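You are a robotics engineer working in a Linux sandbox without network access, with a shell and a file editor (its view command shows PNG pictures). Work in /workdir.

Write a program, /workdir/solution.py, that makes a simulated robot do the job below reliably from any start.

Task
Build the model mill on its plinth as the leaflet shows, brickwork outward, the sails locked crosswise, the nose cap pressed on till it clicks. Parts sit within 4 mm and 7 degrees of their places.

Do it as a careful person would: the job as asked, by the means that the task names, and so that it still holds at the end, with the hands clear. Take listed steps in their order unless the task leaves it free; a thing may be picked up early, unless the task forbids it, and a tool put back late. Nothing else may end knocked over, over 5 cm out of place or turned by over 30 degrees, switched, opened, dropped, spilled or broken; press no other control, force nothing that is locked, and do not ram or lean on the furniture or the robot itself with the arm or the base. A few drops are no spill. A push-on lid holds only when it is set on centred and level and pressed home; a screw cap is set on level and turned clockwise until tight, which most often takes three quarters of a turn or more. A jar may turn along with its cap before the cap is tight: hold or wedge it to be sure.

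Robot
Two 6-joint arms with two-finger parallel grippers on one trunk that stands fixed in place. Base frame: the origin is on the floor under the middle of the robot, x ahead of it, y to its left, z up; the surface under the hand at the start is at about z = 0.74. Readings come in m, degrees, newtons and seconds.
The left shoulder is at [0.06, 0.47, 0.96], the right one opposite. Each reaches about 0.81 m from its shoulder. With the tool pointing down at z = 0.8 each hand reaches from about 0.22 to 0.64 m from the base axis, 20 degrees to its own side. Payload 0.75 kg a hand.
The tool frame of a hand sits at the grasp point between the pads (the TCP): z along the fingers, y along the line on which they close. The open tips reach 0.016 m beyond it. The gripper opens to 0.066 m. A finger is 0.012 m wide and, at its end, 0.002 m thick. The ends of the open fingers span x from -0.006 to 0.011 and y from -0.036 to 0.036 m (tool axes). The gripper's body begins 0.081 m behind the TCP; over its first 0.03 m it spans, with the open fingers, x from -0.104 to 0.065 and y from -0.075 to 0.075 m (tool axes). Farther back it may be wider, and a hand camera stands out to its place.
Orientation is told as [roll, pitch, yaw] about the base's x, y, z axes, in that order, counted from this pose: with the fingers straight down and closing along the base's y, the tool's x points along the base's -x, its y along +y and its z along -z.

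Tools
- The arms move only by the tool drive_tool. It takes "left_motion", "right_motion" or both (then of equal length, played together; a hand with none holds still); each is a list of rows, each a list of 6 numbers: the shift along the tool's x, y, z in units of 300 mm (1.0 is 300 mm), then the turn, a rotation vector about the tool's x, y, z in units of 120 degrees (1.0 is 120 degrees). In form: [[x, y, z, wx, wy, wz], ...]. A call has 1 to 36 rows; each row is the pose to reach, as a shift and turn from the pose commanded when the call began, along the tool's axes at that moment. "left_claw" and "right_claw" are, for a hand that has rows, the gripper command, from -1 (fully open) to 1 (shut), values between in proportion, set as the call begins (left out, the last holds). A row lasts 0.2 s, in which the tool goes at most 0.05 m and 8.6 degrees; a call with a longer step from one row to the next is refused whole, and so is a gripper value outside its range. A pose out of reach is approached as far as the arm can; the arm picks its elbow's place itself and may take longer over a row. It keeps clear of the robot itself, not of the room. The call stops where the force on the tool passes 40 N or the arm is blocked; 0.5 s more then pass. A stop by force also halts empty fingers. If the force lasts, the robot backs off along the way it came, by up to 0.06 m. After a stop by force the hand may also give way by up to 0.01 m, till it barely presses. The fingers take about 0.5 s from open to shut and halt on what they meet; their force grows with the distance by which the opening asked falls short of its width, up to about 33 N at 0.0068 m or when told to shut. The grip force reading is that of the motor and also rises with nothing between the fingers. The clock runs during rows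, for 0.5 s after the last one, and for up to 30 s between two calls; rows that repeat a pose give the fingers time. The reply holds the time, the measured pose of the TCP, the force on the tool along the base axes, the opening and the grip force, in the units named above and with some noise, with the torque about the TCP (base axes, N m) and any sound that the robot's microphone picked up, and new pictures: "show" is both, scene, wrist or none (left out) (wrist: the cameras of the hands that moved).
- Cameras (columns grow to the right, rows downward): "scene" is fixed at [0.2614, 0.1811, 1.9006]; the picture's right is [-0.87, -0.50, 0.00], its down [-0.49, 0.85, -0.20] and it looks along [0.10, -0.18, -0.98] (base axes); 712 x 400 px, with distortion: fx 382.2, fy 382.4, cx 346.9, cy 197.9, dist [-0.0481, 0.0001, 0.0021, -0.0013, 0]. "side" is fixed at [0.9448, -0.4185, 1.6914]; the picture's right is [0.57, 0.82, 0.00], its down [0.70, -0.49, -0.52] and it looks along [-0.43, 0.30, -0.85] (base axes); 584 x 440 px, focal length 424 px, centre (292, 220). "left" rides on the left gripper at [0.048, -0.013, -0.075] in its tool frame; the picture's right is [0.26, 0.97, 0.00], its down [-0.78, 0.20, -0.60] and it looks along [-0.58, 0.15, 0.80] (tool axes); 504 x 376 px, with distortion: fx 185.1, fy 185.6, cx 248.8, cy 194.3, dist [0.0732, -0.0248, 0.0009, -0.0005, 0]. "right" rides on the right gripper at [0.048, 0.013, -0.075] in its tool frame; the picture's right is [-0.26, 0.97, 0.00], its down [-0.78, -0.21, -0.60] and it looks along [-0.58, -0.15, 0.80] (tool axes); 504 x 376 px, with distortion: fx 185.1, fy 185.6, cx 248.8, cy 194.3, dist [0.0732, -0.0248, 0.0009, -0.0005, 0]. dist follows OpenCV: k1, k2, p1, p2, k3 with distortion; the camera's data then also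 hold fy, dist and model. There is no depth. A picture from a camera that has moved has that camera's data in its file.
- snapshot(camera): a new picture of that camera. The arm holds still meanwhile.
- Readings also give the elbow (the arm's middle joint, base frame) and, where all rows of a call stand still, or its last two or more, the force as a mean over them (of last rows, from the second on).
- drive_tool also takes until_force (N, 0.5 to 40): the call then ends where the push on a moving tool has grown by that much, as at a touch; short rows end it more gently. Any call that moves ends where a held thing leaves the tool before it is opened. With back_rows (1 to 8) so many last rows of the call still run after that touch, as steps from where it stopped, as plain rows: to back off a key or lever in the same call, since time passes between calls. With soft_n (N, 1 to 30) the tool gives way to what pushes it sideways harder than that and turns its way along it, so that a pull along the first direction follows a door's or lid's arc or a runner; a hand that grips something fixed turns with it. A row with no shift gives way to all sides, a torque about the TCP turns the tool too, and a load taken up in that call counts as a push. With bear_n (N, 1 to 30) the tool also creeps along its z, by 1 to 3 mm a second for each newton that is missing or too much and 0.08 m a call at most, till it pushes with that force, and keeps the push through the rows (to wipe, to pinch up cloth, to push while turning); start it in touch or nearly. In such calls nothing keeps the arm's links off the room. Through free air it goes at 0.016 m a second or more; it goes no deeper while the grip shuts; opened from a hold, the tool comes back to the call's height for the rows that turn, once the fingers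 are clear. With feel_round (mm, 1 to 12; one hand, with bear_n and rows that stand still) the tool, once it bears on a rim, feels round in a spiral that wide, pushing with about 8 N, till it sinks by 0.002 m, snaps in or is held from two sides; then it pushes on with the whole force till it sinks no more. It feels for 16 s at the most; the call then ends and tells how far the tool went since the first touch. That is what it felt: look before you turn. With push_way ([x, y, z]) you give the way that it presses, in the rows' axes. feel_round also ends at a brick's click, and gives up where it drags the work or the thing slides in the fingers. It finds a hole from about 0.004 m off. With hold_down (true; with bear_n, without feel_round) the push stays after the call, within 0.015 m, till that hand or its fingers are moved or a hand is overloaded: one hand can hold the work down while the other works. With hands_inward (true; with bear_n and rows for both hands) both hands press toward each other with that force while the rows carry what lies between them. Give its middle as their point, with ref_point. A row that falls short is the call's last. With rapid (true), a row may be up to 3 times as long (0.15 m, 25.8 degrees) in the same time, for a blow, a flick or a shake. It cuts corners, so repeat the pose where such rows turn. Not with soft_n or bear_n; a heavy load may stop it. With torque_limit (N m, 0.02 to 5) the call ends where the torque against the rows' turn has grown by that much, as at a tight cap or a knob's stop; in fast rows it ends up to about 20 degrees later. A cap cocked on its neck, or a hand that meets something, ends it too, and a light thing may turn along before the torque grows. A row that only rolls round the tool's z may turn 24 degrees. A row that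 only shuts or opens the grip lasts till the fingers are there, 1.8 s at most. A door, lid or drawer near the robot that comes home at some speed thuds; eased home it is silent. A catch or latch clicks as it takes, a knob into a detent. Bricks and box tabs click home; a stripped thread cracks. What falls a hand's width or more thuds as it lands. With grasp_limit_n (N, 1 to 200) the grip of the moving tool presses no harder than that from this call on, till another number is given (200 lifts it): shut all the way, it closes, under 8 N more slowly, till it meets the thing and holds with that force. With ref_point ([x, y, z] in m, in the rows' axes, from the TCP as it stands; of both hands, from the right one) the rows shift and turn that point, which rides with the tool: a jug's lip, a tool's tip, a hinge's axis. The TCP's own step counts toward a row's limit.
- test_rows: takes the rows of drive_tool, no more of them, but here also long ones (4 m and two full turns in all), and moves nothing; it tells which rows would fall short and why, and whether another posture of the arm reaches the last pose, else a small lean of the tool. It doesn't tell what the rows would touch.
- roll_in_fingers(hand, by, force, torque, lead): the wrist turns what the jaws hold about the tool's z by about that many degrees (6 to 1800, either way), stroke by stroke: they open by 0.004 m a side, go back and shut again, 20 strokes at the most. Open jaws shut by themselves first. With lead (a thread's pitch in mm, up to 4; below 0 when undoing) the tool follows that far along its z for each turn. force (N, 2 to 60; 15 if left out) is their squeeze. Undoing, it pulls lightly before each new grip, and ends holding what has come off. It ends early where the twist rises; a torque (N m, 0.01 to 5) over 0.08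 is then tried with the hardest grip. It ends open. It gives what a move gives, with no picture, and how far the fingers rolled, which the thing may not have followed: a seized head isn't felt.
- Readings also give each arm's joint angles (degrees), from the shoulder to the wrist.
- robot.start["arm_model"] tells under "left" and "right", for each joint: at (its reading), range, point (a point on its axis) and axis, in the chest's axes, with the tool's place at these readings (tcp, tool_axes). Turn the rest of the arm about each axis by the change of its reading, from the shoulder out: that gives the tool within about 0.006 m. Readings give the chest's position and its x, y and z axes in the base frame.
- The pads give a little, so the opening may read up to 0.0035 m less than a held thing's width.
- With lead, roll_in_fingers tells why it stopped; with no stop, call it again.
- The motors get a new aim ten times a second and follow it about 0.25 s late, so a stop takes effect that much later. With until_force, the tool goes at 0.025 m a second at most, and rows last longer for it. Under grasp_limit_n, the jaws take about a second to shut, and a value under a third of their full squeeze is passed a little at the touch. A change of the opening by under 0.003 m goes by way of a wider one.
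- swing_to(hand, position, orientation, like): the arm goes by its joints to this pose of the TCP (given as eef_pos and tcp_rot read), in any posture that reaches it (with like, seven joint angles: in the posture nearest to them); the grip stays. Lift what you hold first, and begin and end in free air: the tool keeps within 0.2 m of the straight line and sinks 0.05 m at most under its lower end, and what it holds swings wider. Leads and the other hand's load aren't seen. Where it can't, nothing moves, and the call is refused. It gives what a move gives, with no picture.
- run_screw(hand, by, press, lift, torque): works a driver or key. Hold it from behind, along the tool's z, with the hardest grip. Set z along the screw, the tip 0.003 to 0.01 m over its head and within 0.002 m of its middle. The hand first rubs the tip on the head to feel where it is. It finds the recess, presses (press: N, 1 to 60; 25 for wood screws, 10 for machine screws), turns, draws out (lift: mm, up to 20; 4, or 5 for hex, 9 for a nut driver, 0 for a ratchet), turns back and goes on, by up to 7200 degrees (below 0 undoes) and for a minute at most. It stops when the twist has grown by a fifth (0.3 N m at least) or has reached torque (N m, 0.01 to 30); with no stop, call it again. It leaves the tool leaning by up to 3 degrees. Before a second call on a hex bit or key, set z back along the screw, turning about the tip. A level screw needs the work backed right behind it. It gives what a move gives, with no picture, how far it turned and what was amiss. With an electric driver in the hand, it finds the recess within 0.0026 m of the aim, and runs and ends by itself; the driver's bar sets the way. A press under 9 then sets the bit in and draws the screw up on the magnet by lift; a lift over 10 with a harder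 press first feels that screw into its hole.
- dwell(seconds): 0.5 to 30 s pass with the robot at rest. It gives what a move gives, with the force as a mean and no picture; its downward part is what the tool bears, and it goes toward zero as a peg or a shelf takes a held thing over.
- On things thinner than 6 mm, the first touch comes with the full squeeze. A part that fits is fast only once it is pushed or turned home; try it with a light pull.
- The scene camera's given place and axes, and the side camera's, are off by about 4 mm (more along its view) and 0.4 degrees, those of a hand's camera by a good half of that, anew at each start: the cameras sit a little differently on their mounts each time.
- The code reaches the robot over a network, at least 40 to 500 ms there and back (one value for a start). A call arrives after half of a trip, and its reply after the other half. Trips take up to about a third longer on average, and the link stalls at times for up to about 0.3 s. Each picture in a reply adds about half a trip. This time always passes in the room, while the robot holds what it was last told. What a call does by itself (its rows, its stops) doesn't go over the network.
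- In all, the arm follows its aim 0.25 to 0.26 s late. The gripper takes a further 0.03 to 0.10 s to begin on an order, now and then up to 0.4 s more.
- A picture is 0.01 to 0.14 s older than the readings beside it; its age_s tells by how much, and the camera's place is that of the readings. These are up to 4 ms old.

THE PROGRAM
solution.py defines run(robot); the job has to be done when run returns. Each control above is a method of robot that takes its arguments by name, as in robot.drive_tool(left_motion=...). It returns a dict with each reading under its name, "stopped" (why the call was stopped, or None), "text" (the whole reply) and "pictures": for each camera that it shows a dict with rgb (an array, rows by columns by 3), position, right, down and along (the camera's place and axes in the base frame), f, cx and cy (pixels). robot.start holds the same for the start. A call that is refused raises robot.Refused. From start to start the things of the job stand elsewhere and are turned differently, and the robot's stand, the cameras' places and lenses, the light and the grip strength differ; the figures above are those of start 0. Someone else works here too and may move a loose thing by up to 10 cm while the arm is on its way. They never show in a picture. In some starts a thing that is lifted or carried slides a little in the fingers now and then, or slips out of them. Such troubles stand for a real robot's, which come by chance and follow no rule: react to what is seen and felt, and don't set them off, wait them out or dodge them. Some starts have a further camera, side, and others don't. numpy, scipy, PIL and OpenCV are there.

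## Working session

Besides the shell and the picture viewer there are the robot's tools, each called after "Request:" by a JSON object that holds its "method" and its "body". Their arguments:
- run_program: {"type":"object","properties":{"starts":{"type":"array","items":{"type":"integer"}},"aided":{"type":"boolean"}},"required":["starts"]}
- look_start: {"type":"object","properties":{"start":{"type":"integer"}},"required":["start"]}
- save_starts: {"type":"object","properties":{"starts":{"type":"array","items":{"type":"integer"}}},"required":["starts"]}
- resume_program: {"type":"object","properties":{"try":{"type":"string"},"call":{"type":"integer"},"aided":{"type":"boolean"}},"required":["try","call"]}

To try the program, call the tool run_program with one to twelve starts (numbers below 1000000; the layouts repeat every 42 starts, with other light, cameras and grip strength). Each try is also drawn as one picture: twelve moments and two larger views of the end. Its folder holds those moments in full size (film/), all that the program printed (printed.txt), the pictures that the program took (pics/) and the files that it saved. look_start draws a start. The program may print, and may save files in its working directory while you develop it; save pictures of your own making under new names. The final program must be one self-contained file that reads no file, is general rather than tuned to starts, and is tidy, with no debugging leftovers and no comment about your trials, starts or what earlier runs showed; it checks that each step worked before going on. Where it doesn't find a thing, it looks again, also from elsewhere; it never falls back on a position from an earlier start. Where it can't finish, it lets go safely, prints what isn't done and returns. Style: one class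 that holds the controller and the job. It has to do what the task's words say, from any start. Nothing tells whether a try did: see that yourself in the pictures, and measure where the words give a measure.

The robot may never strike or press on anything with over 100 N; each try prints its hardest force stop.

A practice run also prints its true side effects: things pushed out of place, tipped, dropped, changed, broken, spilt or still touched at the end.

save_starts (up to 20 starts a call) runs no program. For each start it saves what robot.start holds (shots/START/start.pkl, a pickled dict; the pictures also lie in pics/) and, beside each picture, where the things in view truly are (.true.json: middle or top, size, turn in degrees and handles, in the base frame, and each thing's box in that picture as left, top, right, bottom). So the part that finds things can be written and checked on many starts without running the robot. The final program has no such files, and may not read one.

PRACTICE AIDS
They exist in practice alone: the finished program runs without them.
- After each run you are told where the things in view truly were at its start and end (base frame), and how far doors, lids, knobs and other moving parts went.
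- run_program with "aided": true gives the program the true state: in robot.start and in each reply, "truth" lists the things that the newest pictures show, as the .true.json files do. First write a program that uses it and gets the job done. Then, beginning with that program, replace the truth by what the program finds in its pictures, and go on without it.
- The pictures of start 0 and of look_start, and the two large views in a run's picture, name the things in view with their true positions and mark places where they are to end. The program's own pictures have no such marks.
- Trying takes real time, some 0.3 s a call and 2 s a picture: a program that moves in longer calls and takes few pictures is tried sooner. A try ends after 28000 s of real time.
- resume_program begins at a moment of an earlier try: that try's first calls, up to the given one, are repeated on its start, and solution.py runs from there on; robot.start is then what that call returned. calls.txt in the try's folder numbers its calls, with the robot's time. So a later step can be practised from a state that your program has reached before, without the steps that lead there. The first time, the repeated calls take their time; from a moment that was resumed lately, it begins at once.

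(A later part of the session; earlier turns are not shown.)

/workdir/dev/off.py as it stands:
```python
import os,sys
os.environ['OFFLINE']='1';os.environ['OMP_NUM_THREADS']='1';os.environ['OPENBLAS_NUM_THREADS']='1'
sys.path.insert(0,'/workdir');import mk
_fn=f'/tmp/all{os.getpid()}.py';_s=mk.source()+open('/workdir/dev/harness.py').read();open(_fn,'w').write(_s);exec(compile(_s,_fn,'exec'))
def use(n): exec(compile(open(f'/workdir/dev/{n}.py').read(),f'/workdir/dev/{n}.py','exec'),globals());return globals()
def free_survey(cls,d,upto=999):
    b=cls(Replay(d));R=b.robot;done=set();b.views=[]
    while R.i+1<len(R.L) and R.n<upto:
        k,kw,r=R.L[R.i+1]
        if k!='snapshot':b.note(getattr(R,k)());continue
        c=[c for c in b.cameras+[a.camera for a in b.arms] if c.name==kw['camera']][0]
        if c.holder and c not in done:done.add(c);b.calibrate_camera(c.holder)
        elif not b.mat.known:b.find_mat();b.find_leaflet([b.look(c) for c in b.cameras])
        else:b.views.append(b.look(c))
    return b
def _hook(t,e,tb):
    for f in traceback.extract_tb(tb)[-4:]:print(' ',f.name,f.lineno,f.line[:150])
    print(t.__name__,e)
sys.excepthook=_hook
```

```bash
cd /workdir; for f in runs/0*/log.txt; do s=$(grep -i -E "fantail" $f | grep -E "take|close|TROUBLE|Trying|grip|park|change" | cut -c1-170); [ -n "$s" ] && echo "== $f" && echo "$s"; done | tail -150
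```

```text
== runs/024_start27/log.txt
[70 t115 c53]  take left fantail cost 18.7 w 40 slant 0 at [0.0 0.0 18.5] dir [-0.5 -0.5 -0.7]
[102 t214 c62]  take left fantail cost 10.4 w 40 slant 0 at [0.2 1.9 19.0] dir [-0.1 -1.0 -0.2]
== runs/024_start37/log.txt
[85 t192 c74]  take right fantail cost 20.7 w 40 slant 0 at [0.0 0.0 18.5] dir [0.4 -0.6 -0.7]
[120 t283 c82]  take left fantail cost 13.2 w 40 slant 0 at [-0.2 1.9 18.0] dir [0.1 -1.0 0.2]
== runs/024_start45/log.txt
[69 t103 c52]  take right fantail cost 17.0 w 40 slant 9 at [1.5 -1.5 16.2] dir [0.5 -0.5 -0.7]
[99 t183 c58]  take right fantail cost 10.1 w 40 slant 0 at [-0.2 1.9 19.0] dir [0.1 -1.0 -0.2]
== runs/024_start74/log.txt
[92 t200 c82]  take right fantail cost 20.2 w 40 slant 0 at [0.0 -0.0 18.5] dir [0.5 -0.5 -0.7]
[125 t280 c90]  take right fantail cost 12.9 w 40 slant 0 at [0.1 2.0 18.3] dir [-0.1 -1.0 0.1]
== runs/026_start126/log.txt
[87 t189 c75]  take right fantail cost 22.1 w 40 slant 0 at [0.0 0.0 18.5] dir [0.4 -0.6 -0.7]
[856 t1529 c217]  take left fantail cost 17.7 w 40 slant 0 at [-0.1 2.0 18.3] dir [0.1 -1.0 0.1]
== runs/026_start128/log.txt
[72 t128 c49]  take right fantail cost 20.7 w 40 slant 0 at [0.0 -0.0 18.5] dir [0.5 -0.5 -0.7]
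[812 t1499 c149]  take right fantail cost 17.8 w 40 slant 0 at [0.1 2.0 18.3] dir [-0.1 -1.0 0.1]
== runs/026_start136/log.txt
[73 t155 c67]  take right fantail cost 20.1 w 40 slant 0 at [0.0 -0.0 18.5] dir [0.5 -0.5 -0.7]
[934 t1756 c201]  take right fantail cost 4.8 w 37 slant 0 at [0.0 0.0 18.5] dir [0.0 -1.0 -0.3]
== runs/026_start138/log.txt
[71 t113 c39]  take right fantail cost 22.6 w 40 slant 0 at [0.0 0.0 18.5] dir [0.4 -0.6 -0.7]
[759 t1271 c130]  take right fantail cost 11.6 w 40 slant 18 at [1.2 -5.8 20.2] dir [0.2 -0.9 0.3]
[780 t1318 c132]  take left fantail cost 11.6 w 4 slant 0 at [-4.0 0.0 30.0] dir [0.9 -0.0 -0.4]
== runs/026_start144/log.txt
[676 t1138 c117]  take right fantail cost 0.5 w 4 slant 0 at [0.0 -0.0 24.0] dir [0.7 -0.0 -0.7]
== runs/026_start151/log.txt
[68 t109 c44]  take left fantail cost 18.7 w 40 slant 0 at [0.0 0.0 18.5] dir [-0.5 -0.5 -0.7]
[830 t1416 c147]  take left fantail cost 18.0 w 40 slant 0 at [0.1 2.0 18.7] dir [-0.1 -1.0 -0.1]
== runs/026_start153/log.txt
[70 t112 c50]  take left fantail cost 19.5 w 40 slant 0 at [0.0 0.0 18.5] dir [-0.5 -0.5 -0.7]
[826 t1423 c146]  take left fantail cost 9.4 w 37 slant 0 at [0.0 1.8 19.3] dir [-0.0 -0.9 -0.4]
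== runs/026_start160/log.txt
[72 t145 c66]  take left fantail cost 18.3 w 40 slant 0 at [0.0 0.0 18.5] dir [-0.5 -0.4 -0.8]
[790 t1293 c157]  take left fantail cost 21.8 w 37 slant 0 at [0.0 4.2 20.2] dir [0.0 -0.9 -0.4]
[804 t1313 c157] TROUBLE the fingers missed the fantail add/fetch/pick_up/take/take/close_on
[810 t1323 c160]  take left fantail cost 11.3 w 37 slant 0 at [0.0 1.9 19.0] dir [-0.0 -1.0 -0.3]
== runs/026_start162/log.txt
[69 t108 c56]  take right fantail cost 19.2 w 40 slant 0 at [0.0 0.0 18.5] dir [0.5 -0.4 -0.8]
[801 t1316 c153]  take right fantail cost 10.6 w 37 slant 0 at [0.0 1.9 19.0] dir [-0.0 -1.0 -0.3]
== runs/026_start163/log.txt
[88 t180 c72]  take right fantail cost 22.6 w 40 slant 0 at [0.0 0.0 18.5] dir [0.4 -0.6 -0.7]
[808 t1317 c178]  take left fantail cost 38.1 w 37 slant 0 at [0.0 4.2 16.8] dir [0.0 -0.9 0.4]
[830 t1367 c182]  take right fantail cost 38.1 w 4 slant 0 at [-4.0 0.0 30.0] dir [0.3 -0.0 -1.0]
[851 t1405 c184]  take left fantail cost 38.1 w 4 slant 0 at [10.0 0.0 20.0] dir [-0.9 0.0 -0.5]
== runs/026_start164/log.txt
[671 t1320 c104]  take right fantail cost 3.2 w 4 slant 0 at [-4.0 0.0 30.0] dir [0.9 -0.0 -0.5]
== runs/026_start165/log.txt
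[69 t102 c54]  take right fantail cost 19.0 w 40 slant 0 at [0.0 0.0 18.5] dir [0.5 -0.4 -0.8]
[702 t1126 c134]  take right fantail cost 17.2 w 40 slant 0 at [-0.1 2.0 18.7] dir [0.1 -1.0 -0.1]
== runs/027_start120/log.txt
[69 t102 c78]  take right fantail cost 19.3 w 40 slant 0 at [0.0 0.0 18.5] dir [0.5 -0.4 -0.8]
== runs/027_start121/log.txt
[99 t238 c109]  take right fantail cost 22.7 w 40 slant 0 at [0.0 0.0 18.5] dir [0.4 -0.6 -0.7]
== runs/027_start205/log.txt
[72 t118 c55]  take right fantail cost 22.5 w 40 slant 0 at [0.0 0.0 18.5] dir [0.4 -0.6 -0.7]
== runs/027_start247/log.txt
[70 t118 c63]  take right fantail cost 22.2 w 40 slant 0 at [0.0 0.0 18.5] dir [0.4 -0.6 -0.7]
== runs/027_start78/log.txt
[69 t110 c71]  take right fantail cost 19.2 w 40 slant 0 at [0.0 0.0 18.5] dir [0.5 -0.4 -0.8]
== runs/027_start79/log.txt
[69 t116 c63]  take right fantail cost 22.4 w 40 slant 0 at [0.0 0.0 18.5] dir [0.4 -0.6 -0.7]
== runs/028_start140/log.txt
[70 t111 c54]  take left fantail cost 19.5 w 40 slant 0 at [0.0 0.0 18.5] dir [-0.5 -0.5 -0.7]
[795 t1333 c152]  take left fantail cost 31.4 w 37 slant 0 at [0.0 4.3 19.7] dir [0.0 -1.0 -0.3]
[809 t1364 c152] TROUBLE the fingers missed the fantail add/fetch/pick_up/take/take/close_on
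[815 t1375 c156]  take left fantail cost 11.5 w 37 slant 0 at [0.0 1.9 19.0] dir [0.0 -1.0 -0.3]
== runs/028_start148/log.txt
[69 t108 c60]  take right fantail cost 20.9 w 40 slant 0 at [0.0 -0.0 18.5] dir [0.5 -0.5 -0.7]
[829 t1395 c181]  take right fantail cost 21.3 w 40 slant 0 at [-0.1 2.0 18.3] dir [0.1 -1.0 0.1]
[849 t1439 c182]  take left fantail cost 21.3 w 4 slant 0 at [4.0 0.0 30.0] dir [-0.9 0.0 -0.4]
== runs/028_start152/log.txt
[85 t184 c103]  take right fantail cost 23.6 w 40 slant 0 at [0.0 0.0 18.5] dir [0.4 -0.6 -0.7]
== runs/028_start154/log.txt
[86 t194 c105]  take right fantail cost 19.9 w 40 slant 0 at [0.0 -0.0 18.5] dir [0.5 -0.5 -0.7]
[938 t1652 c218]  take right fantail cost 24.9 w 40 slant 0 at [0.0 2.0 18.5] dir [-0.0 -1.0 0.0]
== runs/028_start155/log.txt
[70 t116 c48]  take right fantail cost 19.3 w 40 slant 0 at [0.0 -0.0 18.5] dir [0.5 -0.5 -0.7]
[765 t1316 c145]  take right fantail cost 1.9 w 4 slant 0 at [0.0 0.0 24.0] dir [0.9 0.0 -0.5]
== runs/028_start156/log.txt
[85 t208 c139]  take right fantail cost 19.3 w 40 slant 0 at [0.0 -0.0 18.5] dir [0.5 -0.5 -0.7]
[860 t1583 c234]  take right fantail cost 19.0 w 40 slant 0 at [0.1 2.0 18.3] dir [-0.1 -1.0 0.1]
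== runs/028_start157/log.txt
[588 t987 c115]  take right fantail cost 4.2 w 4 slant 9 at [-3.8 -0.0 29.8] dir [0.8 -0.2 -0.6]
== runs/028_start166/log.txt
[90 t208 c139]  take right fantail cost 20.9 w 40 slant 0 at [0.0 -0.0 18.5] dir [0.5 -0.5 -0.7]
[1025 t1894 c270]  take right fantail cost 23.3 w 37 slant 0 at [0.0 4.2 20.2] dir [0.0 -0.9 -0.4]
== runs/028_start167/log.txt
[70 t110 c60]  take left fantail cost 16.0 w 37 slant 9 at [-0.5 -1.4 16.0] dir [-0.2 -0.5 -0.9]
[753 t1294 c154]  take left fantail cost 8.9 w 37 slant 0 at [0.0 1.8 19.3] dir [0.0 -0.9 -0.4]
== runs/028_start204/log.txt
[69 t110 c59]  take right fantail cost 19.3 w 40 slant 0 at [0.0 0.0 18.5] dir [0.5 -0.4 -0.8]
[793 t1354 c168]  take right fantail cost 10.8 w 37 slant 0 at [0.0 1.9 19.0] dir [-0.0 -1.0 -0.3]
== runs/028_start289/log.txt
[75 t151 c88]  take right fantail cost 22.5 w 40 slant 0 at [0.0 0.0 18.5] dir [0.4 -0.6 -0.7]
[97 t205 c90] TROUBLE the fantail left the right hand add/look_ahead/park/change_grasp/change_grasp/travel/take_route/follow/send/check_move
[892 t1506 c214]  take left fantail cost 42.1 w 40 slant 0 at [0.9 4.2 19.9] dir [-0.2 -0.9 -0.3]
[910 t1538 c215] TROUBLE the fingers missed the fantail add/fetch/pick_up/take/take/close_on
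[916 t1549 c218]  take left fantail cost 80.6 w 40 slant 9 at [0.6 1.2 19.0] dir [-0.4 -0.9 -0.3]
[931 t1572 c218] TROUBLE the fingers missed the fantail add/fetch/pick_up/take/take/close_on
[938 t1586 c222] TROUBLE no grasp was found for the fantail add/fetch/pick_up
[943 t1602 c225]  take left fantail cost 137.7 w 4 slant 36 at [12.7 2.0 20.0] dir [-0.8 -0.6 -0.0]
[961 t1634 c226] TROUBLE the fingers missed the fantail add/fetch/pick_up/take/take/close_on
[968 t1648 c230] TROUBLE no grasp was found for the fantail add/fetch/pick_up
[973 t1661 c234]  take left fantail cost 128.9 w 4 slant 36 at [12.7 2.0 20.0] dir [-0.8 -0.6 -0.0]
[989 t1682 c235] TROUBLE the fingers missed the fantail add/fetch/pick_up/take/take/close_on
[996 t1700 c239] TROUBLE no grasp was found for the fantail add/fetch/pick_up
[1000 t1715 c242] TROUBLE no grasp was found for the fantail add/fetch/pick_up
[1004 t1726 c247] TROUBLE no grasp was found for the fantail add/fetch/pick_up
[1010 t1747 c252]  take left fantail cost 123.4 w 40 slant 9 at [0.4 1.3 18.7] dir [-0.3 -1.0 -0.1]
[1027 t1776 c253] TROUBLE the fingers missed the fantail add/fetch/pick_up/take/take/close_on
== runs/028_start331/log.txt
[71 t135 c87]  take right fantail cost 22.4 w 40 slant 0 at [0.0 0.0 18.5] dir [0.4 -0.6 -0.7]
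[838 t1668 c203]  take left fantail cost 18.6 w 40 slant 0 at [-0.1 2.0 18.3] dir [0.1 -1.0 0.1]
== runs/029_start169/log.txt
[614 t1257 c96]  take right fantail cost 0.5 w 4 slant 0 at [0.0 0.0 24.0] dir [0.6 0.0 -0.8]
== runs/029_start175/log.txt
[70 t109 c73]  take right fantail cost 20.0 w 40 slant 0 at [0.0 -0.0 18.5] dir [0.5 -0.5 -0.7]
[764 t1307 c175]  take right fantail cost 11.4 w 37 slant 0 at [0.0 1.9 19.0] dir [0.0 -1.0 -0.3]
== runs/029_start179/log.txt
[701 t1198 c183]  take right fantail cost 4.1 w 4 slant 9 at [-3.8 -0.0 29.8] dir [0.8 -0.2 -0.6]
== runs/029_start181/log.txt
[73 t143 c61]  take right fantail cost 19.2 w 40 slant 0 at [0.0 -0.0 18.5] dir [0.5 -0.5 -0.7]
[885 t1521 c188]  take right fantail cost 11.1 w 37 slant 0 at [0.0 1.9 19.0] dir [0.0 -1.0 -0.3]
== runs/029_start188/log.txt
[77 t162 c57]  take right fantail cost 20.0 w 40 slant 0 at [0.0 -0.0 18.5] dir [0.5 -0.5 -0.7]
[915 t1642 c181]  take right fantail cost 12.9 w 37 slant 0 at [0.0 1.9 19.0] dir [-0.0 -1.0 -0.3]
== runs/029_start189/log.txt
[74 t169 c61]  take left fantail cost 16.0 w 37 slant 9 at [-0.5 -1.4 16.0] dir [-0.2 -0.5 -0.9]
[736 t1406 c155]  take left fantail cost 10.9 w 37 slant 0 at [0.0 1.9 19.0] dir [0.0 -1.0 -0.3]
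== runs/029_start192/log.txt
[669 t1150 c118]  take right fantail cost 5.2 w 4 slant 9 at [-3.8 -0.0 29.8] dir [0.8 -0.2 -0.6]
== runs/029_start194/log.txt
[70 t106 c58]  take right fantail cost 23.0 w 40 slant 0 at [0.0 0.0 18.5] dir [0.4 -0.6 -0.7]
[863 t1400 c164]  take left fantail cost 17.9 w 40 slant 0 at [-0.1 2.0 18.3] dir [0.1 -1.0 0.1]
== runs/029_start198/log.txt
[90 t182 c77]  take right fantail cost 19.2 w 40 slant 0 at [0.0 -0.0 18.5] dir [0.5 -0.5 -0.7]
[818 t1399 c178]  take right fantail cost 12.2 w 37 slant 0 at [0.0 1.9 19.0] dir [-0.0 -1.0 -0.3]
== runs/029_start200/log.txt
[85 t175 c92]  take right fantail cost 21.9 w 40 slant 0 at [0.0 -0.0 18.5] dir [0.5 -0.5 -0.7]
[836 t1401 c208]  take right fantail cost 12.8 w 37 slant 0 at [0.0 1.9 19.0] dir [0.0 -1.0 -0.3]
[851 t1430 c210]  take left fantail cost 12.8 w 4 slant 0 at [-4.0 0.0 30.0] dir [0.4 -0.0 -0.9]
[871 t1463 c212]  take right fantail cost 12.8 w 4 slant 0 at [10.0 0.0 20.0] dir [-0.9 0.0 -0.5]
== runs/029_start203/log.txt
[74 t151 c46]  take right fantail cost 18.8 w 40 slant 0 at [0.0 -0.0 18.5] dir [0.5 -0.5 -0.7]
[686 t1199 c126]  take right fantail cost 10.8 w 37 slant 0 at [0.0 1.9 19.0] dir [-0.0 -1.0 -0.3]
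== runs/029_start208/log.txt
[84 t182 c64]  take right fantail cost 21.5 w 40 slant 0 at [0.0 -0.0 18.5] dir [0.5 -0.5 -0.7]
[995 t1855 c196]  take right fantail cost 12.5 w 37 slant 0 at [0.0 1.9 19.0] dir [-0.0 -1.0 -0.3]
```

```bash
cd /workdir; cat tmp/smoke.py; cat tmp/fk.sh; ls dev tmp | head -150
```

```text
[5868, 5723, 4699, 7369, 3540, 5654, 3712, 3478, 1695, 9313, 3676, 9463] [30, 11, 37, 19, 12, 26, 16, 34, 15, 31, 22, 13]
[1463, 4055, 6716, 4668, 9543, 7367, 8852, 5764, 7883, 2438, 4824, 8288] [35, 23, 38, 6, 9, 17, 32, 10, 29, 2, 36, 14]
[7774, 9645, 3779, 3780, 6255, 5171, 2716, 3423, 5215, 6553, 7664, 8020] [4, 27, 41, 0, 39, 5, 28, 21, 7, 1, 20, 40]
[2797, 4077, 5451, 7946, 4890, 4854] [25, 3, 33, 8, 18, 24]
# dev build against a kinematic robot that takes real calls: checks the call paths that fake.py skips
import sys;sys.path.insert(0,'/workdir/dev');sys.path.insert(0,'/workdir/tmp')
import off
from off import *
G=use('devcls');Dev=G['Dev'];G['save_state']=lambda *a,**k:None
class Kin:
    Refused=type('R',(Exception,),{});n=0;t=0
    def __init__(s):s.start=pickle.load(open('shots/0/start.pkl','rb'));s.r=dict(s.start);s.rows=0
    def out(s,a,T):
        q=joints_for(a.shoulder,T);q=q+DROOP*weight_torques(joint_frames(0,q));T=joint_frames(a.shoulder,q)[-1]
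        s.r[a.name+'_eef_pos']=T[:3,3];s.r[a.name+'_tcp_rot']=Rotation.from_matrix(T[:3,:3]@POINTING_DOWN).as_euler('xyz',degrees=True)
    def drive_tool(s,**k):
        import json;json.dumps(k);s.n+=1;s.r['text']=''
        for a in s.b.arms:
            R=k.get(a.name+'_motion')
            if R:
                assert np.isfinite(R).all() and len(R)<=36;s.t+=.2*len(R)+.9
                D=np.diff(R,axis=0,prepend=0);assert np.linalg.norm(D[:,:3],axis=1).max()*300<50 and np.linalg.norm(D[:,3:],axis=1).max()*120<10.5,D
                s.out(a,nudged(a.commanded,R[-1]*spread(300,120)))
                c=k.get(a.name+'_claw')
                if c is not None:s.r[a.name+'_finger_gap']=.033*(1-c) if c<1 else a.width-MM
        if 'left_motion' in k and 'right_motion' in k:
            s.rows+=1
            if s.rows>18:s.r['text']='heard: snap'
        return s.r
class F(Dev):
    limit=1e9
    def regain_aim(s,a):pass
    def snapshot(s,c):s.robot.t+=.6;return Record(pose=s.where(c),scores={})
    def study(s,v,*f,**k):v.scores={t:.9 for t in f};return v
    def study_again(s,*a):pass
    def judge(s,t,g,*a):s.j=getattr(s,'j',0)+1e-7;return .9+s.j,g
    def identify(s,*a):return 0,None
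    def survey(s):pass
r=Kin();b=r.b=F(r);load_state(b,f'tmp/{sys.argv[1]}.pkl')
for st,t in zip(b.steps,b.parts):t.moves_left=3*(st.base!='plinth' and len(st.holders)<4);t.doubts=0
for t in b.parts+[b.mat,b.plinth,b.leaflet,b.jaws]:t.base=None;t.freedom=1
for a in b.arms:a.home=np.array([-25*a.side,-27,122,0,75,0])*DEG;a.way_back=None;a.width=0;a.wear=0;a.commanded=b.aim_for(a,a.home);r.out(a,a.commanded)
b.note(r.r);b.build()
cd /workdir; A=("$@"); H=$(( (${#A[@]}+1)/2 ))
(timeout 570 python3 tmp/fake.py ${A[@]:0:$H} > tmp/o1 2>&1 & timeout 570 python3 tmp/fake.py ${A[@]:$H} > tmp/o2 2>&1; wait); cat tmp/o1 tmp/o2
dev:
__pycache__
a_old.py
arm.py
ba.py
ba0.py
c.py
c_old.py
calls.py
devcls.py
dims.json
dims.py
dump.py
ends.py
exp_fan.py
exp_first.py
exp_full.py
exp_half.py
exp_noise.py
exp_roof.py
exp_survey.py
exp_tab.py
exp_true.py
expl.py
fing.py
gates.py
harness.py
kin.py
lg.sh
m.py
off.py
rubsim.py
show.py
st.sh
stat.py
state0095.pkl
txt.py
z.py

tmp:
a.png
a_110.png
a_117.png
a_12.png
a_22.png
a_37.png
a_45.png
alltxt.py
an.py
an2.py
an3.py
an4.py
b.png
ba.pkl
br.py
cap_st0.pkl
cap_st1.pkl
cap_st10.pkl
cap_st11.pkl
cap_st12.pkl
cap_st13.pkl
cap_st14.pkl
cap_st15.pkl
cap_st16.pkl
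cap_st17.pkl
cap_st18.pkl
cap_st19.pkl
cap_st2.pkl
cap_st20.pkl
cap_st21.pkl
cap_st22.pkl
cap_st23.pkl
cap_st24.pkl
cap_st25.pkl
cap_st26.pkl
cap_st27.pkl
cap_st28.pkl
cap_st29.pkl
cap_st3.pkl
cap_st30.pkl
cap_st31.pkl
cap_st32.pkl
cap_st33.pkl
cap_st34.pkl
cap_st35.pkl
cap_st36.pkl
cap_st37.pkl
cap_st38.pkl
cap_st39.pkl
cap_st4.pkl
cap_st40.pkl
cap_st41.pkl
cap_st5.pkl
cap_st6.pkl
cap_st7.pkl
cap_st8.pkl
cap_st9.pkl
cap_sv0.pkl
cap_sv10.pkl
cap_sv104.pkl
cap_sv110.pkl
cap_sv117.pkl
cap_sv12.pkl
cap_sv2.pkl
cap_sv22.pkl
cap_sv27.pkl
cap_sv28.pkl
cap_sv3.pkl
cap_sv30.pkl
cap_sv31.pkl
cap_sv36.pkl
cap_sv37.pkl
cap_sv40.pkl
cap_sv41.pkl
cap_sv45.pkl
cap_sv48.pkl
cap_sv49.pkl
cap_sv53.pkl
cap_sv56.pkl
cap_sv63.pkl
cap_sv7.pkl
cap_sv74.pkl
cap_sv77.pkl
cg.py
chk.out
chk.py
col.py
creep.py
dbg1.py
dbg2.py
dbg3.py
dbg4.py
door.py
e.py
e1.py
e2.py
e3.py
e4.py
e5.py
ed1.py
ed2.py
ed3.py
ed4.py
ed5.py
edit1.py
edit2.py
edit3.py
edit4.py
edit5.py
edit6.py
```

```bash
cd /workdir && for f in runs/02[4-9]*/log.txt; do grep -m1 -A4 -E "take (left|right) fantail" $f | cut -c1-200 | grep -v "^--" | head -5 | sed "s|^|$(basename $(dirname $f)) |"; done | grep -v "drawn" | head -150; cat dev/devcls.py
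```

```text
024_start110 [71 t107 c62]  take right fantail cost 21.3 w 40 slant 0 at [0.0 0.0 18.5] dir [0.4 -0.6 -0.7]
024_start110 [75 t143 c62]   look r mat:.78 fant:.83
024_start110 [77 t145 c63]   look r mat:.83 fant:.80
024_start110 [80 t148 c63]   look r mat:.82 fant:.68
024_start110 [85 t154 c63]   closed 37.3 sq 8 [-4.2 3.0 -2.5 -0.3 -0.3 0.5]
024_start117 [70 t129 c61]  take left fantail cost 20.5 w 40 slant 0 at [0.0 0.0 18.5] dir [-0.5 -0.5 -0.7]
024_start117 [74 t171 c62]   look l mat:.92 fant:.88
024_start117 [76 t173 c62]   look l mat:.89 fant:.84
024_start117 [79 t177 c62]   look l mat:.87 fant:.79
024_start117 [84 t186 c62]   closed 36.9 sq 200 [2.4 2.1 -1.1 -0.5 0.3 -0.2]
024_start12 [70 t113 c52]  take right fantail cost 21.3 w 40 slant 0 at [0.0 0.0 18.5] dir [0.4 -0.6 -0.7]
024_start12 [74 t149 c52]   look r mat:.85 fant:.84
024_start12 [76 t151 c52]   look r mat:.80 fant:.77
024_start12 [78 t153 c52]   look r mat:.81 fant:.65
024_start12 [79 t155 c52]   closed 37.9 sq 8 [-3.1 1.2 -1.1 -0.0 -0.4 -0.0]
024_start22 [71 t119 c44]  take right fantail cost 19.6 w 40 slant 0 at [0.0 -0.0 18.5] dir [0.5 -0.5 -0.7]
024_start22 [75 t159 c44]   look r mat:.86 fant:.84
024_start22 [79 t164 c45]   look r mat:.85 fant:.85
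024_start22 [84 t170 c45]   look r mat:.86 fant:.76
024_start22 [85 t172 c45]   closed 39.0 sq 8 [-0.5 0.9 0.2 -0.0 -0.6 -0.1]
024_start27 [70 t115 c53]  take left fantail cost 18.7 w 40 slant 0 at [0.0 0.0 18.5] dir [-0.5 -0.5 -0.7]
024_start27 [74 t155 c53]   look l mat:.86 fant:.85
024_start27 [76 t157 c53]   look l mat:.85 fant:.77
024_start27 [78 t159 c53]   look l mat:.86 fant:.73
024_start27 [80 t163 c53]   closed 37.9 sq 8 [1.0 1.2 -0.6 -0.3 0.1 -0.2]
024_start37 [85 t192 c74]  take right fantail cost 20.7 w 40 slant 0 at [0.0 0.0 18.5] dir [0.4 -0.6 -0.7]
024_start37 [89 t212 c74]   look r mat:.88 fant:.83
024_start37 [92 t216 c75]   look r mat:.88 fant:.82
024_start37 [94 t218 c75]   look r mat:.84 fant:.76
024_start37 [96 t222 c75]   closed 37.6 sq 200 [-1.1 0.6 -0.3 -0.1 -0.2 -0.1]
024_start45 [69 t103 c52]  take right fantail cost 17.0 w 40 slant 9 at [1.5 -1.5 16.2] dir [0.5 -0.5 -0.7]
024_start45 [73 t143 c52]   look r mat:.80 fant:.83
024_start45 [75 t144 c52]   look r mat:.79 fant:.79
024_start45 [78 t147 c52]   look r mat:.79 fant:.84
024_start45 [79 t149 c52]   closed 38.0 sq 200 [4.9 -0.6 -1.2 -0.1 0.3 0.2]
024_start74 [92 t200 c82]  take right fantail cost 20.2 w 40 slant 0 at [0.0 -0.0 18.5] dir [0.5 -0.5 -0.7]
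024_start74 [96 t222 c82]   look r mat:.86 fant:.89
024_start74 [100 t226 c83]   look r mat:.88 fant:.86
024_start74 [102 t229 c83]   look r mat:.86 fant:.84
024_start74 [103 t231 c83]   closed 38.8 sq 8 [0.6 0.5 0.2 0.0 0.1 0.5]
026_start126 [87 t189 c75]  take right fantail cost 22.1 w 40 slant 0 at [0.0 0.0 18.5] dir [0.4 -0.6 -0.7]
026_start126 [91 t207 c75]   look r mat:.86 fant:.79
026_start126 [94 t210 c75]   look r mat:.83 fant:.77
026_start126 [96 t212 c76]   look r mat:.85 fant:.76
026_start128 [72 t128 c49]  take right fantail cost 20.7 w 40 slant 0 at [0.0 -0.0 18.5] dir [0.5 -0.5 -0.7]
026_start128 [76 t168 c49]   look r mat:.85 fant:.84
026_start128 [78 t170 c50]   look r mat:.82 fant:.82
026_start128 [80 t172 c50]   look r mat:.81 fant:.75
026_start136 [73 t155 c67]  take right fantail cost 20.1 w 40 slant 0 at [0.0 -0.0 18.5] dir [0.5 -0.5 -0.7]
026_start136 [77 t176 c67]   look r mat:.78 fant:.78
026_start136 [79 t178 c67]   look r mat:.75 fant:.75
026_start136 [84 t184 c67]   look r mat:.76 fant:.74
026_start138 [71 t113 c39]  take right fantail cost 22.6 w 40 slant 0 at [0.0 0.0 18.5] dir [0.4 -0.6 -0.7]
026_start138 [75 t150 c39]   look r mat:.79 fant:.80
026_start138 [78 t153 c39]   look r mat:.72 fant:.78
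026_start138 [81 t156 c40]   look r mat:.79 fant:.69
026_start144 [676 t1138 c117]  take right fantail cost 0.5 w 4 slant 0 at [0.0 -0.0 24.0] dir [0.7 -0.0 -0.7]
026_start144 [679 t1149 c117]   look r mat:.88 fant:.83
026_start144 [682 t1152 c118]   look r mat:.87 fant:.78
026_start144 [684 t1154 c118]   look r mat:.85 backwall:.41 fant:.75
026_start151 [68 t109 c44]  take left fantail cost 18.7 w 40 slant 0 at [0.0 0.0 18.5] dir [-0.5 -0.5 -0.7]
026_start151 [72 t145 c44]   look l mat:.90 fant:.83
026_start151 [76 t150 c45]   look l mat:.90 fant:.88
026_start151 [78 t151 c45]   look l mat:.90 fant:.88
026_start153 [70 t112 c50]  take left fantail cost 19.5 w 40 slant 0 at [0.0 0.0 18.5] dir [-0.5 -0.5 -0.7]
026_start153 [74 t149 c50]   look l mat:.92 fant:.83
026_start153 [77 t152 c50]   look l mat:.92 fant:.86
026_start153 [79 t154 c50]   look l mat:.91 fant:.86
026_start160 [72 t145 c66]  take left fantail cost 18.3 w 40 slant 0 at [0.0 0.0 18.5] dir [-0.5 -0.4 -0.8]
026_start160 [77 t169 c66]   look l mat:.75 leftrail:.49 fant:.81
026_start160 [81 t174 c66]   look l mat:.73 leftrail:.50 fant:.78
026_start160 [86 t180 c66]   look l mat:.75 leftrail:.47 fant:.73
026_start162 [69 t108 c56]  take right fantail cost 19.2 w 40 slant 0 at [0.0 0.0 18.5] dir [0.5 -0.4 -0.8]
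026_start162 [73 t148 c56]   look r mat:.81 fant:.78
026_start162 [75 t150 c56]   look r mat:.81 fant:.81
026_start162 [77 t152 c56]   look r mat:.81 fant:.82
026_start163 [88 t180 c72]  take right fantail cost 22.6 w 40 slant 0 at [0.0 0.0 18.5] dir [0.4 -0.6 -0.7]
026_start163 [92 t195 c72]   look r mat:.88 fant:.81
026_start163 [95 t198 c72]   look r mat:.87 fant:.79
026_start163 [99 t202 c72]   look r mat:.85 fant:.61
026_start164 [671 t1320 c104]  take right fantail cost 3.2 w 4 slant 0 at [-4.0 0.0 30.0] dir [0.9 -0.0 -0.5]
026_start164 [674 t1332 c105]   look r mat:.93 righrail:.45 fant:.83
026_start164 [677 t1336 c105]   look r mat:.91 fant:.82
026_start164 [682 t1343 c105]   look r mat:.92 righwall:.50 fant:.78
026_start165 [69 t102 c54]  take right fantail cost 19.0 w 40 slant 0 at [0.0 0.0 18.5] dir [0.5 -0.4 -0.8]
026_start165 [73 t142 c54]   look r mat:.87 fant:.85
026_start165 [75 t143 c55]   look r mat:.87 fant:.89
026_start165 [78 t146 c55]   look r mat:.86 fant:.81
027_start120 [69 t102 c78]  take right fantail cost 19.3 w 40 slant 0 at [0.0 0.0 18.5] dir [0.5 -0.4 -0.8]
027_start120 [73 t143 c78]   look r mat:.89 fant:.88
027_start120 [75 t144 c79]   look r mat:.88 fant:.87
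027_start120 [79 t149 c79]   look r mat:.87 fant:.88
027_start121 [99 t238 c109]  take right fantail cost 22.7 w 40 slant 0 at [0.0 0.0 18.5] dir [0.4 -0.6 -0.7]
027_start121 [103 t260 c109]   look r mat:.78 fant:.84
027_start121 [106 t263 c109]   look r mat:.76 fant:.79
027_start121 [110 t268 c109]   look r mat:.76 fant:.78
027_start205 [72 t118 c55]  take right fantail cost 22.5 w 40 slant 0 at [0.0 0.0 18.5] dir [0.4 -0.6 -0.7]
027_start205 [76 t155 c55]   look r mat:.87 fant:.82
027_start205 [79 t158 c55]   look r mat:.89 fant:.81
027_start205 [81 t160 c55]   look r mat:.84 fant:.77
027_start247 [70 t118 c63]  take right fantail cost 22.2 w 40 slant 0 at [0.0 0.0 18.5] dir [0.4 -0.6 -0.7]
027_start247 [74 t154 c63]   look r mat:.90 fant:.81
027_start247 [77 t158 c63]   look r mat:.91 fant:.78
027_start247 [80 t161 c63]   look r mat:.90 fant:.71
027_start78 [69 t110 c71]  take right fantail cost 19.2 w 40 slant 0 at [0.0 0.0 18.5] dir [0.5 -0.4 -0.8]
027_start78 [73 t148 c71]   look r mat:.86 fant:.87
027_start78 [75 t150 c72]   look r mat:.86 fant:.85
027_start78 [78 t153 c72]   look r mat:.84 narrstor:.46 fant:.86
027_start79 [69 t116 c63]  take right fantail cost 22.4 w 40 slant 0 at [0.0 0.0 18.5] dir [0.4 -0.6 -0.7]
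027_start79 [73 t153 c63]   look r mat:.80 fant:.75
027_start79 [75 t155 c63]   look r mat:.80 fant:.75
027_start79 [77 t157 c64]   look r mat:.77 fant:.70
028_start140 [70 t111 c54]  take left fantail cost 19.5 w 40 slant 0 at [0.0 0.0 18.5] dir [-0.5 -0.5 -0.7]
028_start140 [74 t147 c55]   look l mat:.91 fant:.84
028_start140 [76 t149 c55]   look l mat:.91 fant:.85
028_start140 [81 t155 c55]   look l mat:.91 fant:.91
028_start148 [69 t108 c60]  take right fantail cost 20.9 w 40 slant 0 at [0.0 -0.0 18.5] dir [0.5 -0.5 -0.7]
028_start148 [73 t148 c60]   look r mat:.88 fant:.89
028_start148 [75 t150 c60]   look r mat:.88 fant:.88
028_start148 [78 t152 c60]   look r mat:.88 fant:.87
028_start152 [85 t184 c103]  take right fantail cost 23.6 w 40 slant 0 at [0.0 0.0 18.5] dir [0.4 -0.6 -0.7]
028_start152 [88 t202 c103]   look r mat:.84 fant:.83
028_start152 [90 t204 c104]   look r mat:.82 fant:.84
028_start152 [95 t210 c104]   look r mat:.83 fant:.78
028_start154 [86 t194 c105]  take right fantail cost 19.9 w 40 slant 0 at [0.0 -0.0 18.5] dir [0.5 -0.5 -0.7]
028_start154 [90 t218 c106]   look r mat:.84 fant:.90
028_start154 [92 t220 c106]   look r mat:.83 fant:.86
028_start154 [94 t222 c106]   look r mat:.86 fant:.88
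028_start155 [70 t116 c48]  take right fantail cost 19.3 w 40 slant 0 at [0.0 -0.0 18.5] dir [0.5 -0.5 -0.7]
028_start155 [74 t156 c48]   look r mat:.89 fant:.90
028_start155 [78 t161 c49]   look r mat:.87 fant:.86
028_start155 [83 t167 c49]   look r mat:.90 fant:.88
028_start156 [85 t208 c139]  take right fantail cost 19.3 w 40 slant 0 at [0.0 -0.0 18.5] dir [0.5 -0.5 -0.7]
028_start156 [89 t228 c140]   look r mat:.87 fant:.85
028_start156 [92 t232 c140]   look r mat:.86 fant:.83
028_start156 [97 t237 c140]   look r mat:.87 fant:.84
028_start157 [588 t987 c115]  take right fantail cost 4.2 w 4 slant 9 at [-3.8 -0.0 29.8] dir [0.8 -0.2 -0.6]
028_start157 [591 t997 c115]   look r mat:.89 fant:.86
028_start157 [593 t999 c115]   look r mat:.89 fant:.84
028_start157 [596 t1002 c115]   look r mat:.86 fant:.83
028_start166 [90 t208 c139]  take right fantail cost 20.9 w 40 slant 0 at [0.0 -0.0 18.5] dir [0.5 -0.5 -0.7]
028_start166 [95 t237 c139]   look r mat:.89 fant:.87
028_start166 [100 t243 c139]   look r mat:.89 fant:.84
028_start166 [102 t245 c139]   look r mat:.88 fant:.78
028_start167 [70 t110 c60]  take left fantail cost 16.0 w 37 slant 9 at [-0.5 -1.4 16.0] dir [-0.2 -0.5 -0.9]
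028_start167 [74 t146 c60]   look l mat:.91 fant:.85
028_start167 [78 t150 c61]   look l mat:.92 fant:.84
028_start167 [82 t155 c61]   look l mat:.92 fant:.83
028_start204 [69 t110 c59]  take right fantail cost 19.3 w 40 slant 0 at [0.0 0.0 18.5] dir [0.5 -0.4 -0.8]
028_start204 [73 t150 c59]   look r mat:.88 fant:.90
def short(t): return ''.join(w[:4] for w in t.name.replace('window ','').split())
def vec(v): return '['+' '.join(f'{x:.1f}' for x in v)+']'
class Dev(MillBuilder):
    limit=3200
    def say(s,*a): log(f'[{s.robot.n} t{s.robot.t:.0f} c{time.process_time():.0f}]',*a)
    def study(s,v,*f,**k):
        v=super().study(v,*f,**k);s.say('  look',v.camera.name[0],' '.join(f'{short(t)}:{x:.2f}'.replace('0.','.') for t,x in v.scores.items() if t in f or x<SURE or t is s.mat))
        if not os.environ.get('OFFLINE') and (f or not hasattr(v,'saved')):
            v.saved=1;os.makedirs('ov',exist_ok=True);cv2.imwrite(f'ov/{v.n:04d}.jpg',overlay(s,v,2,set(v.scores)|set(f)))
        return v
    def snapshot(s,c):
        v=super().snapshot(c);v.n=s.robot.n;return v
    def note(s,r): s.last=r;super().note(r)
    def report(s,w,k):
        if w[:6]=='pushed':s.vig=w[7:10];s.pushed=mmdeg(twist_between(k.seat,k.arm.tool@inverse(k.grip)))[:3];return
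        a=k.thing.holder;o=[w,vec(mmdeg(s.misfit(k.step,k.thing)))]
        if w=='saw':o+=['v'+s.vig,vec(s.pushed)]
        if w!='lined':o+=['base',vec(mmdeg(twist_between(s.base0,s.built[k.step.base].value)))]
        if w[:2]=='sq':
            b=s.other(a);o=[w,vec(mmdeg(twist_between(k.seat,s.where(k.thing)))),'brace',vec((b.tool-s.braced)[:3,3]*1e3),'F',vec(s.last[a.name+'_wrist_force']),vec(s.last[b.name+'_wrist_force'])]
        s.say(' ',*o)
    def brace(s,a): super().brace(a);s.braced=a.tool;s.say(f' braced cost {s.brace_costs.min():.1f} gap',f'{a.gap*1e3:.1f}',vec(a.joints/DEG))
    def fit(s,step,t):
        s.base0=s.built[step.base].value;save_state(s,f'state{s.robot.n:04d}.pkl');s.say(' fit',step.name,t.holder.name,vec(s.postures(t.holder,s.seat(step)@inverse(t.value))/DEG));super().fit(step,t)
    def inspect(s,t):
        try:super().inspect(t)
        finally:
            if hasattr(s,'inspected'):s.say(' inspect',t.name,f'{s.inspected[0]:.2f}',vec(mmdeg(twist_between(s.inspected[2],t.value))),'at',s.spot(t));del s.inspected
    def spot(s,t): return vec(carry(inverse(s.mat.value),s.middle(t))*1e3)+' up '+vec(s.where(t)[2,:3])+' az %.0f'%(np.arctan2(*s.where(t)[1::-1,0])/DEG)
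    def take(s,arm,t,g):
        s.say(' take',arm.name,t.name,f'cost {s.plan_cost[0]:.1f} w {g[1]*1e3:.0f} slant {g[2]/DEG:.0f} at',vec(carry(g[0],PINCH)*1e3),'dir',vec(g[0][:3,2]))
        try:super().take(arm,t,g)
        finally:s.say(' took gap',f'{getattr(s,"gripped",0)*1e3:.1f} {arm.gap*1e3:.1f}',vec(mmdeg(twist_between(g[0]@pose(PINCH),inverse(t.value)@pose(PINCH)))) if t.holder is arm else '')
    def add(s,step):
        if s.robot.t>s.limit:raise TimeoutError('limit')
        s.say('STEP',step.name);save_state(s,f'state{s.robot.n:04d}.pkl');super().add(step);s.say('DONE',step.name,vec(mmdeg(twist_between(s.drawn_place(step),s.built[step.name].value))))
    def change_grasp(s,t,f,tk): s.say(' change','pass' if tk else 'lay',vec(carry(inverse(s.mat.value),f[:3,3])*1e3),'up',vec(f[2,:3]));super().change_grasp(t,f,tk)
    def recover(s,t): s.say('TROUBLE',t,'/'.join(f.name for f in traceback.extract_tb(t.__traceback__)[3:]));o=sys.stdout;sys.stdout=None;super().recover(t);sys.stdout=o
    def search(s,t):
        s.say(' search',t.name);save_state(s,f'state{s.robot.n:04d}.pkl');super().search(t);s.say(' found',f'{t.score:.2f}',s.spot(t))
    def worst_offset(s,c):
        r=super().worst_offset(c);s.say(' LEAN',c.name,f'{r*1e3:.1f}',*[vec(mmdeg(twist_between(s.drawn_place(s.step_named(n)),s.built[n].value))[[0,1,5]]) for n in('deck','head','fantail')]);return r
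    def stand_true(s): save_state(s,f'state{s.robot.n:04d}.pkl');super().stand_true()
    def survey(s):
        super().survey();s.say('SURVEY',' '.join(f'{short(t)}:{t.score:.2f}'+'?'*(not t.known) for t in s.parts if t.score<.7))
def guarded(b,f):
    try:f()
    except TimeoutError:print('TIME')
    except Exception:log(traceback.format_exc());print('EXC',traceback.format_exc()[-300:])
    b.say('END',len(b.built)-1,list(b.built)[-1],resource.getrusage(0).ru_maxrss//1024)
```

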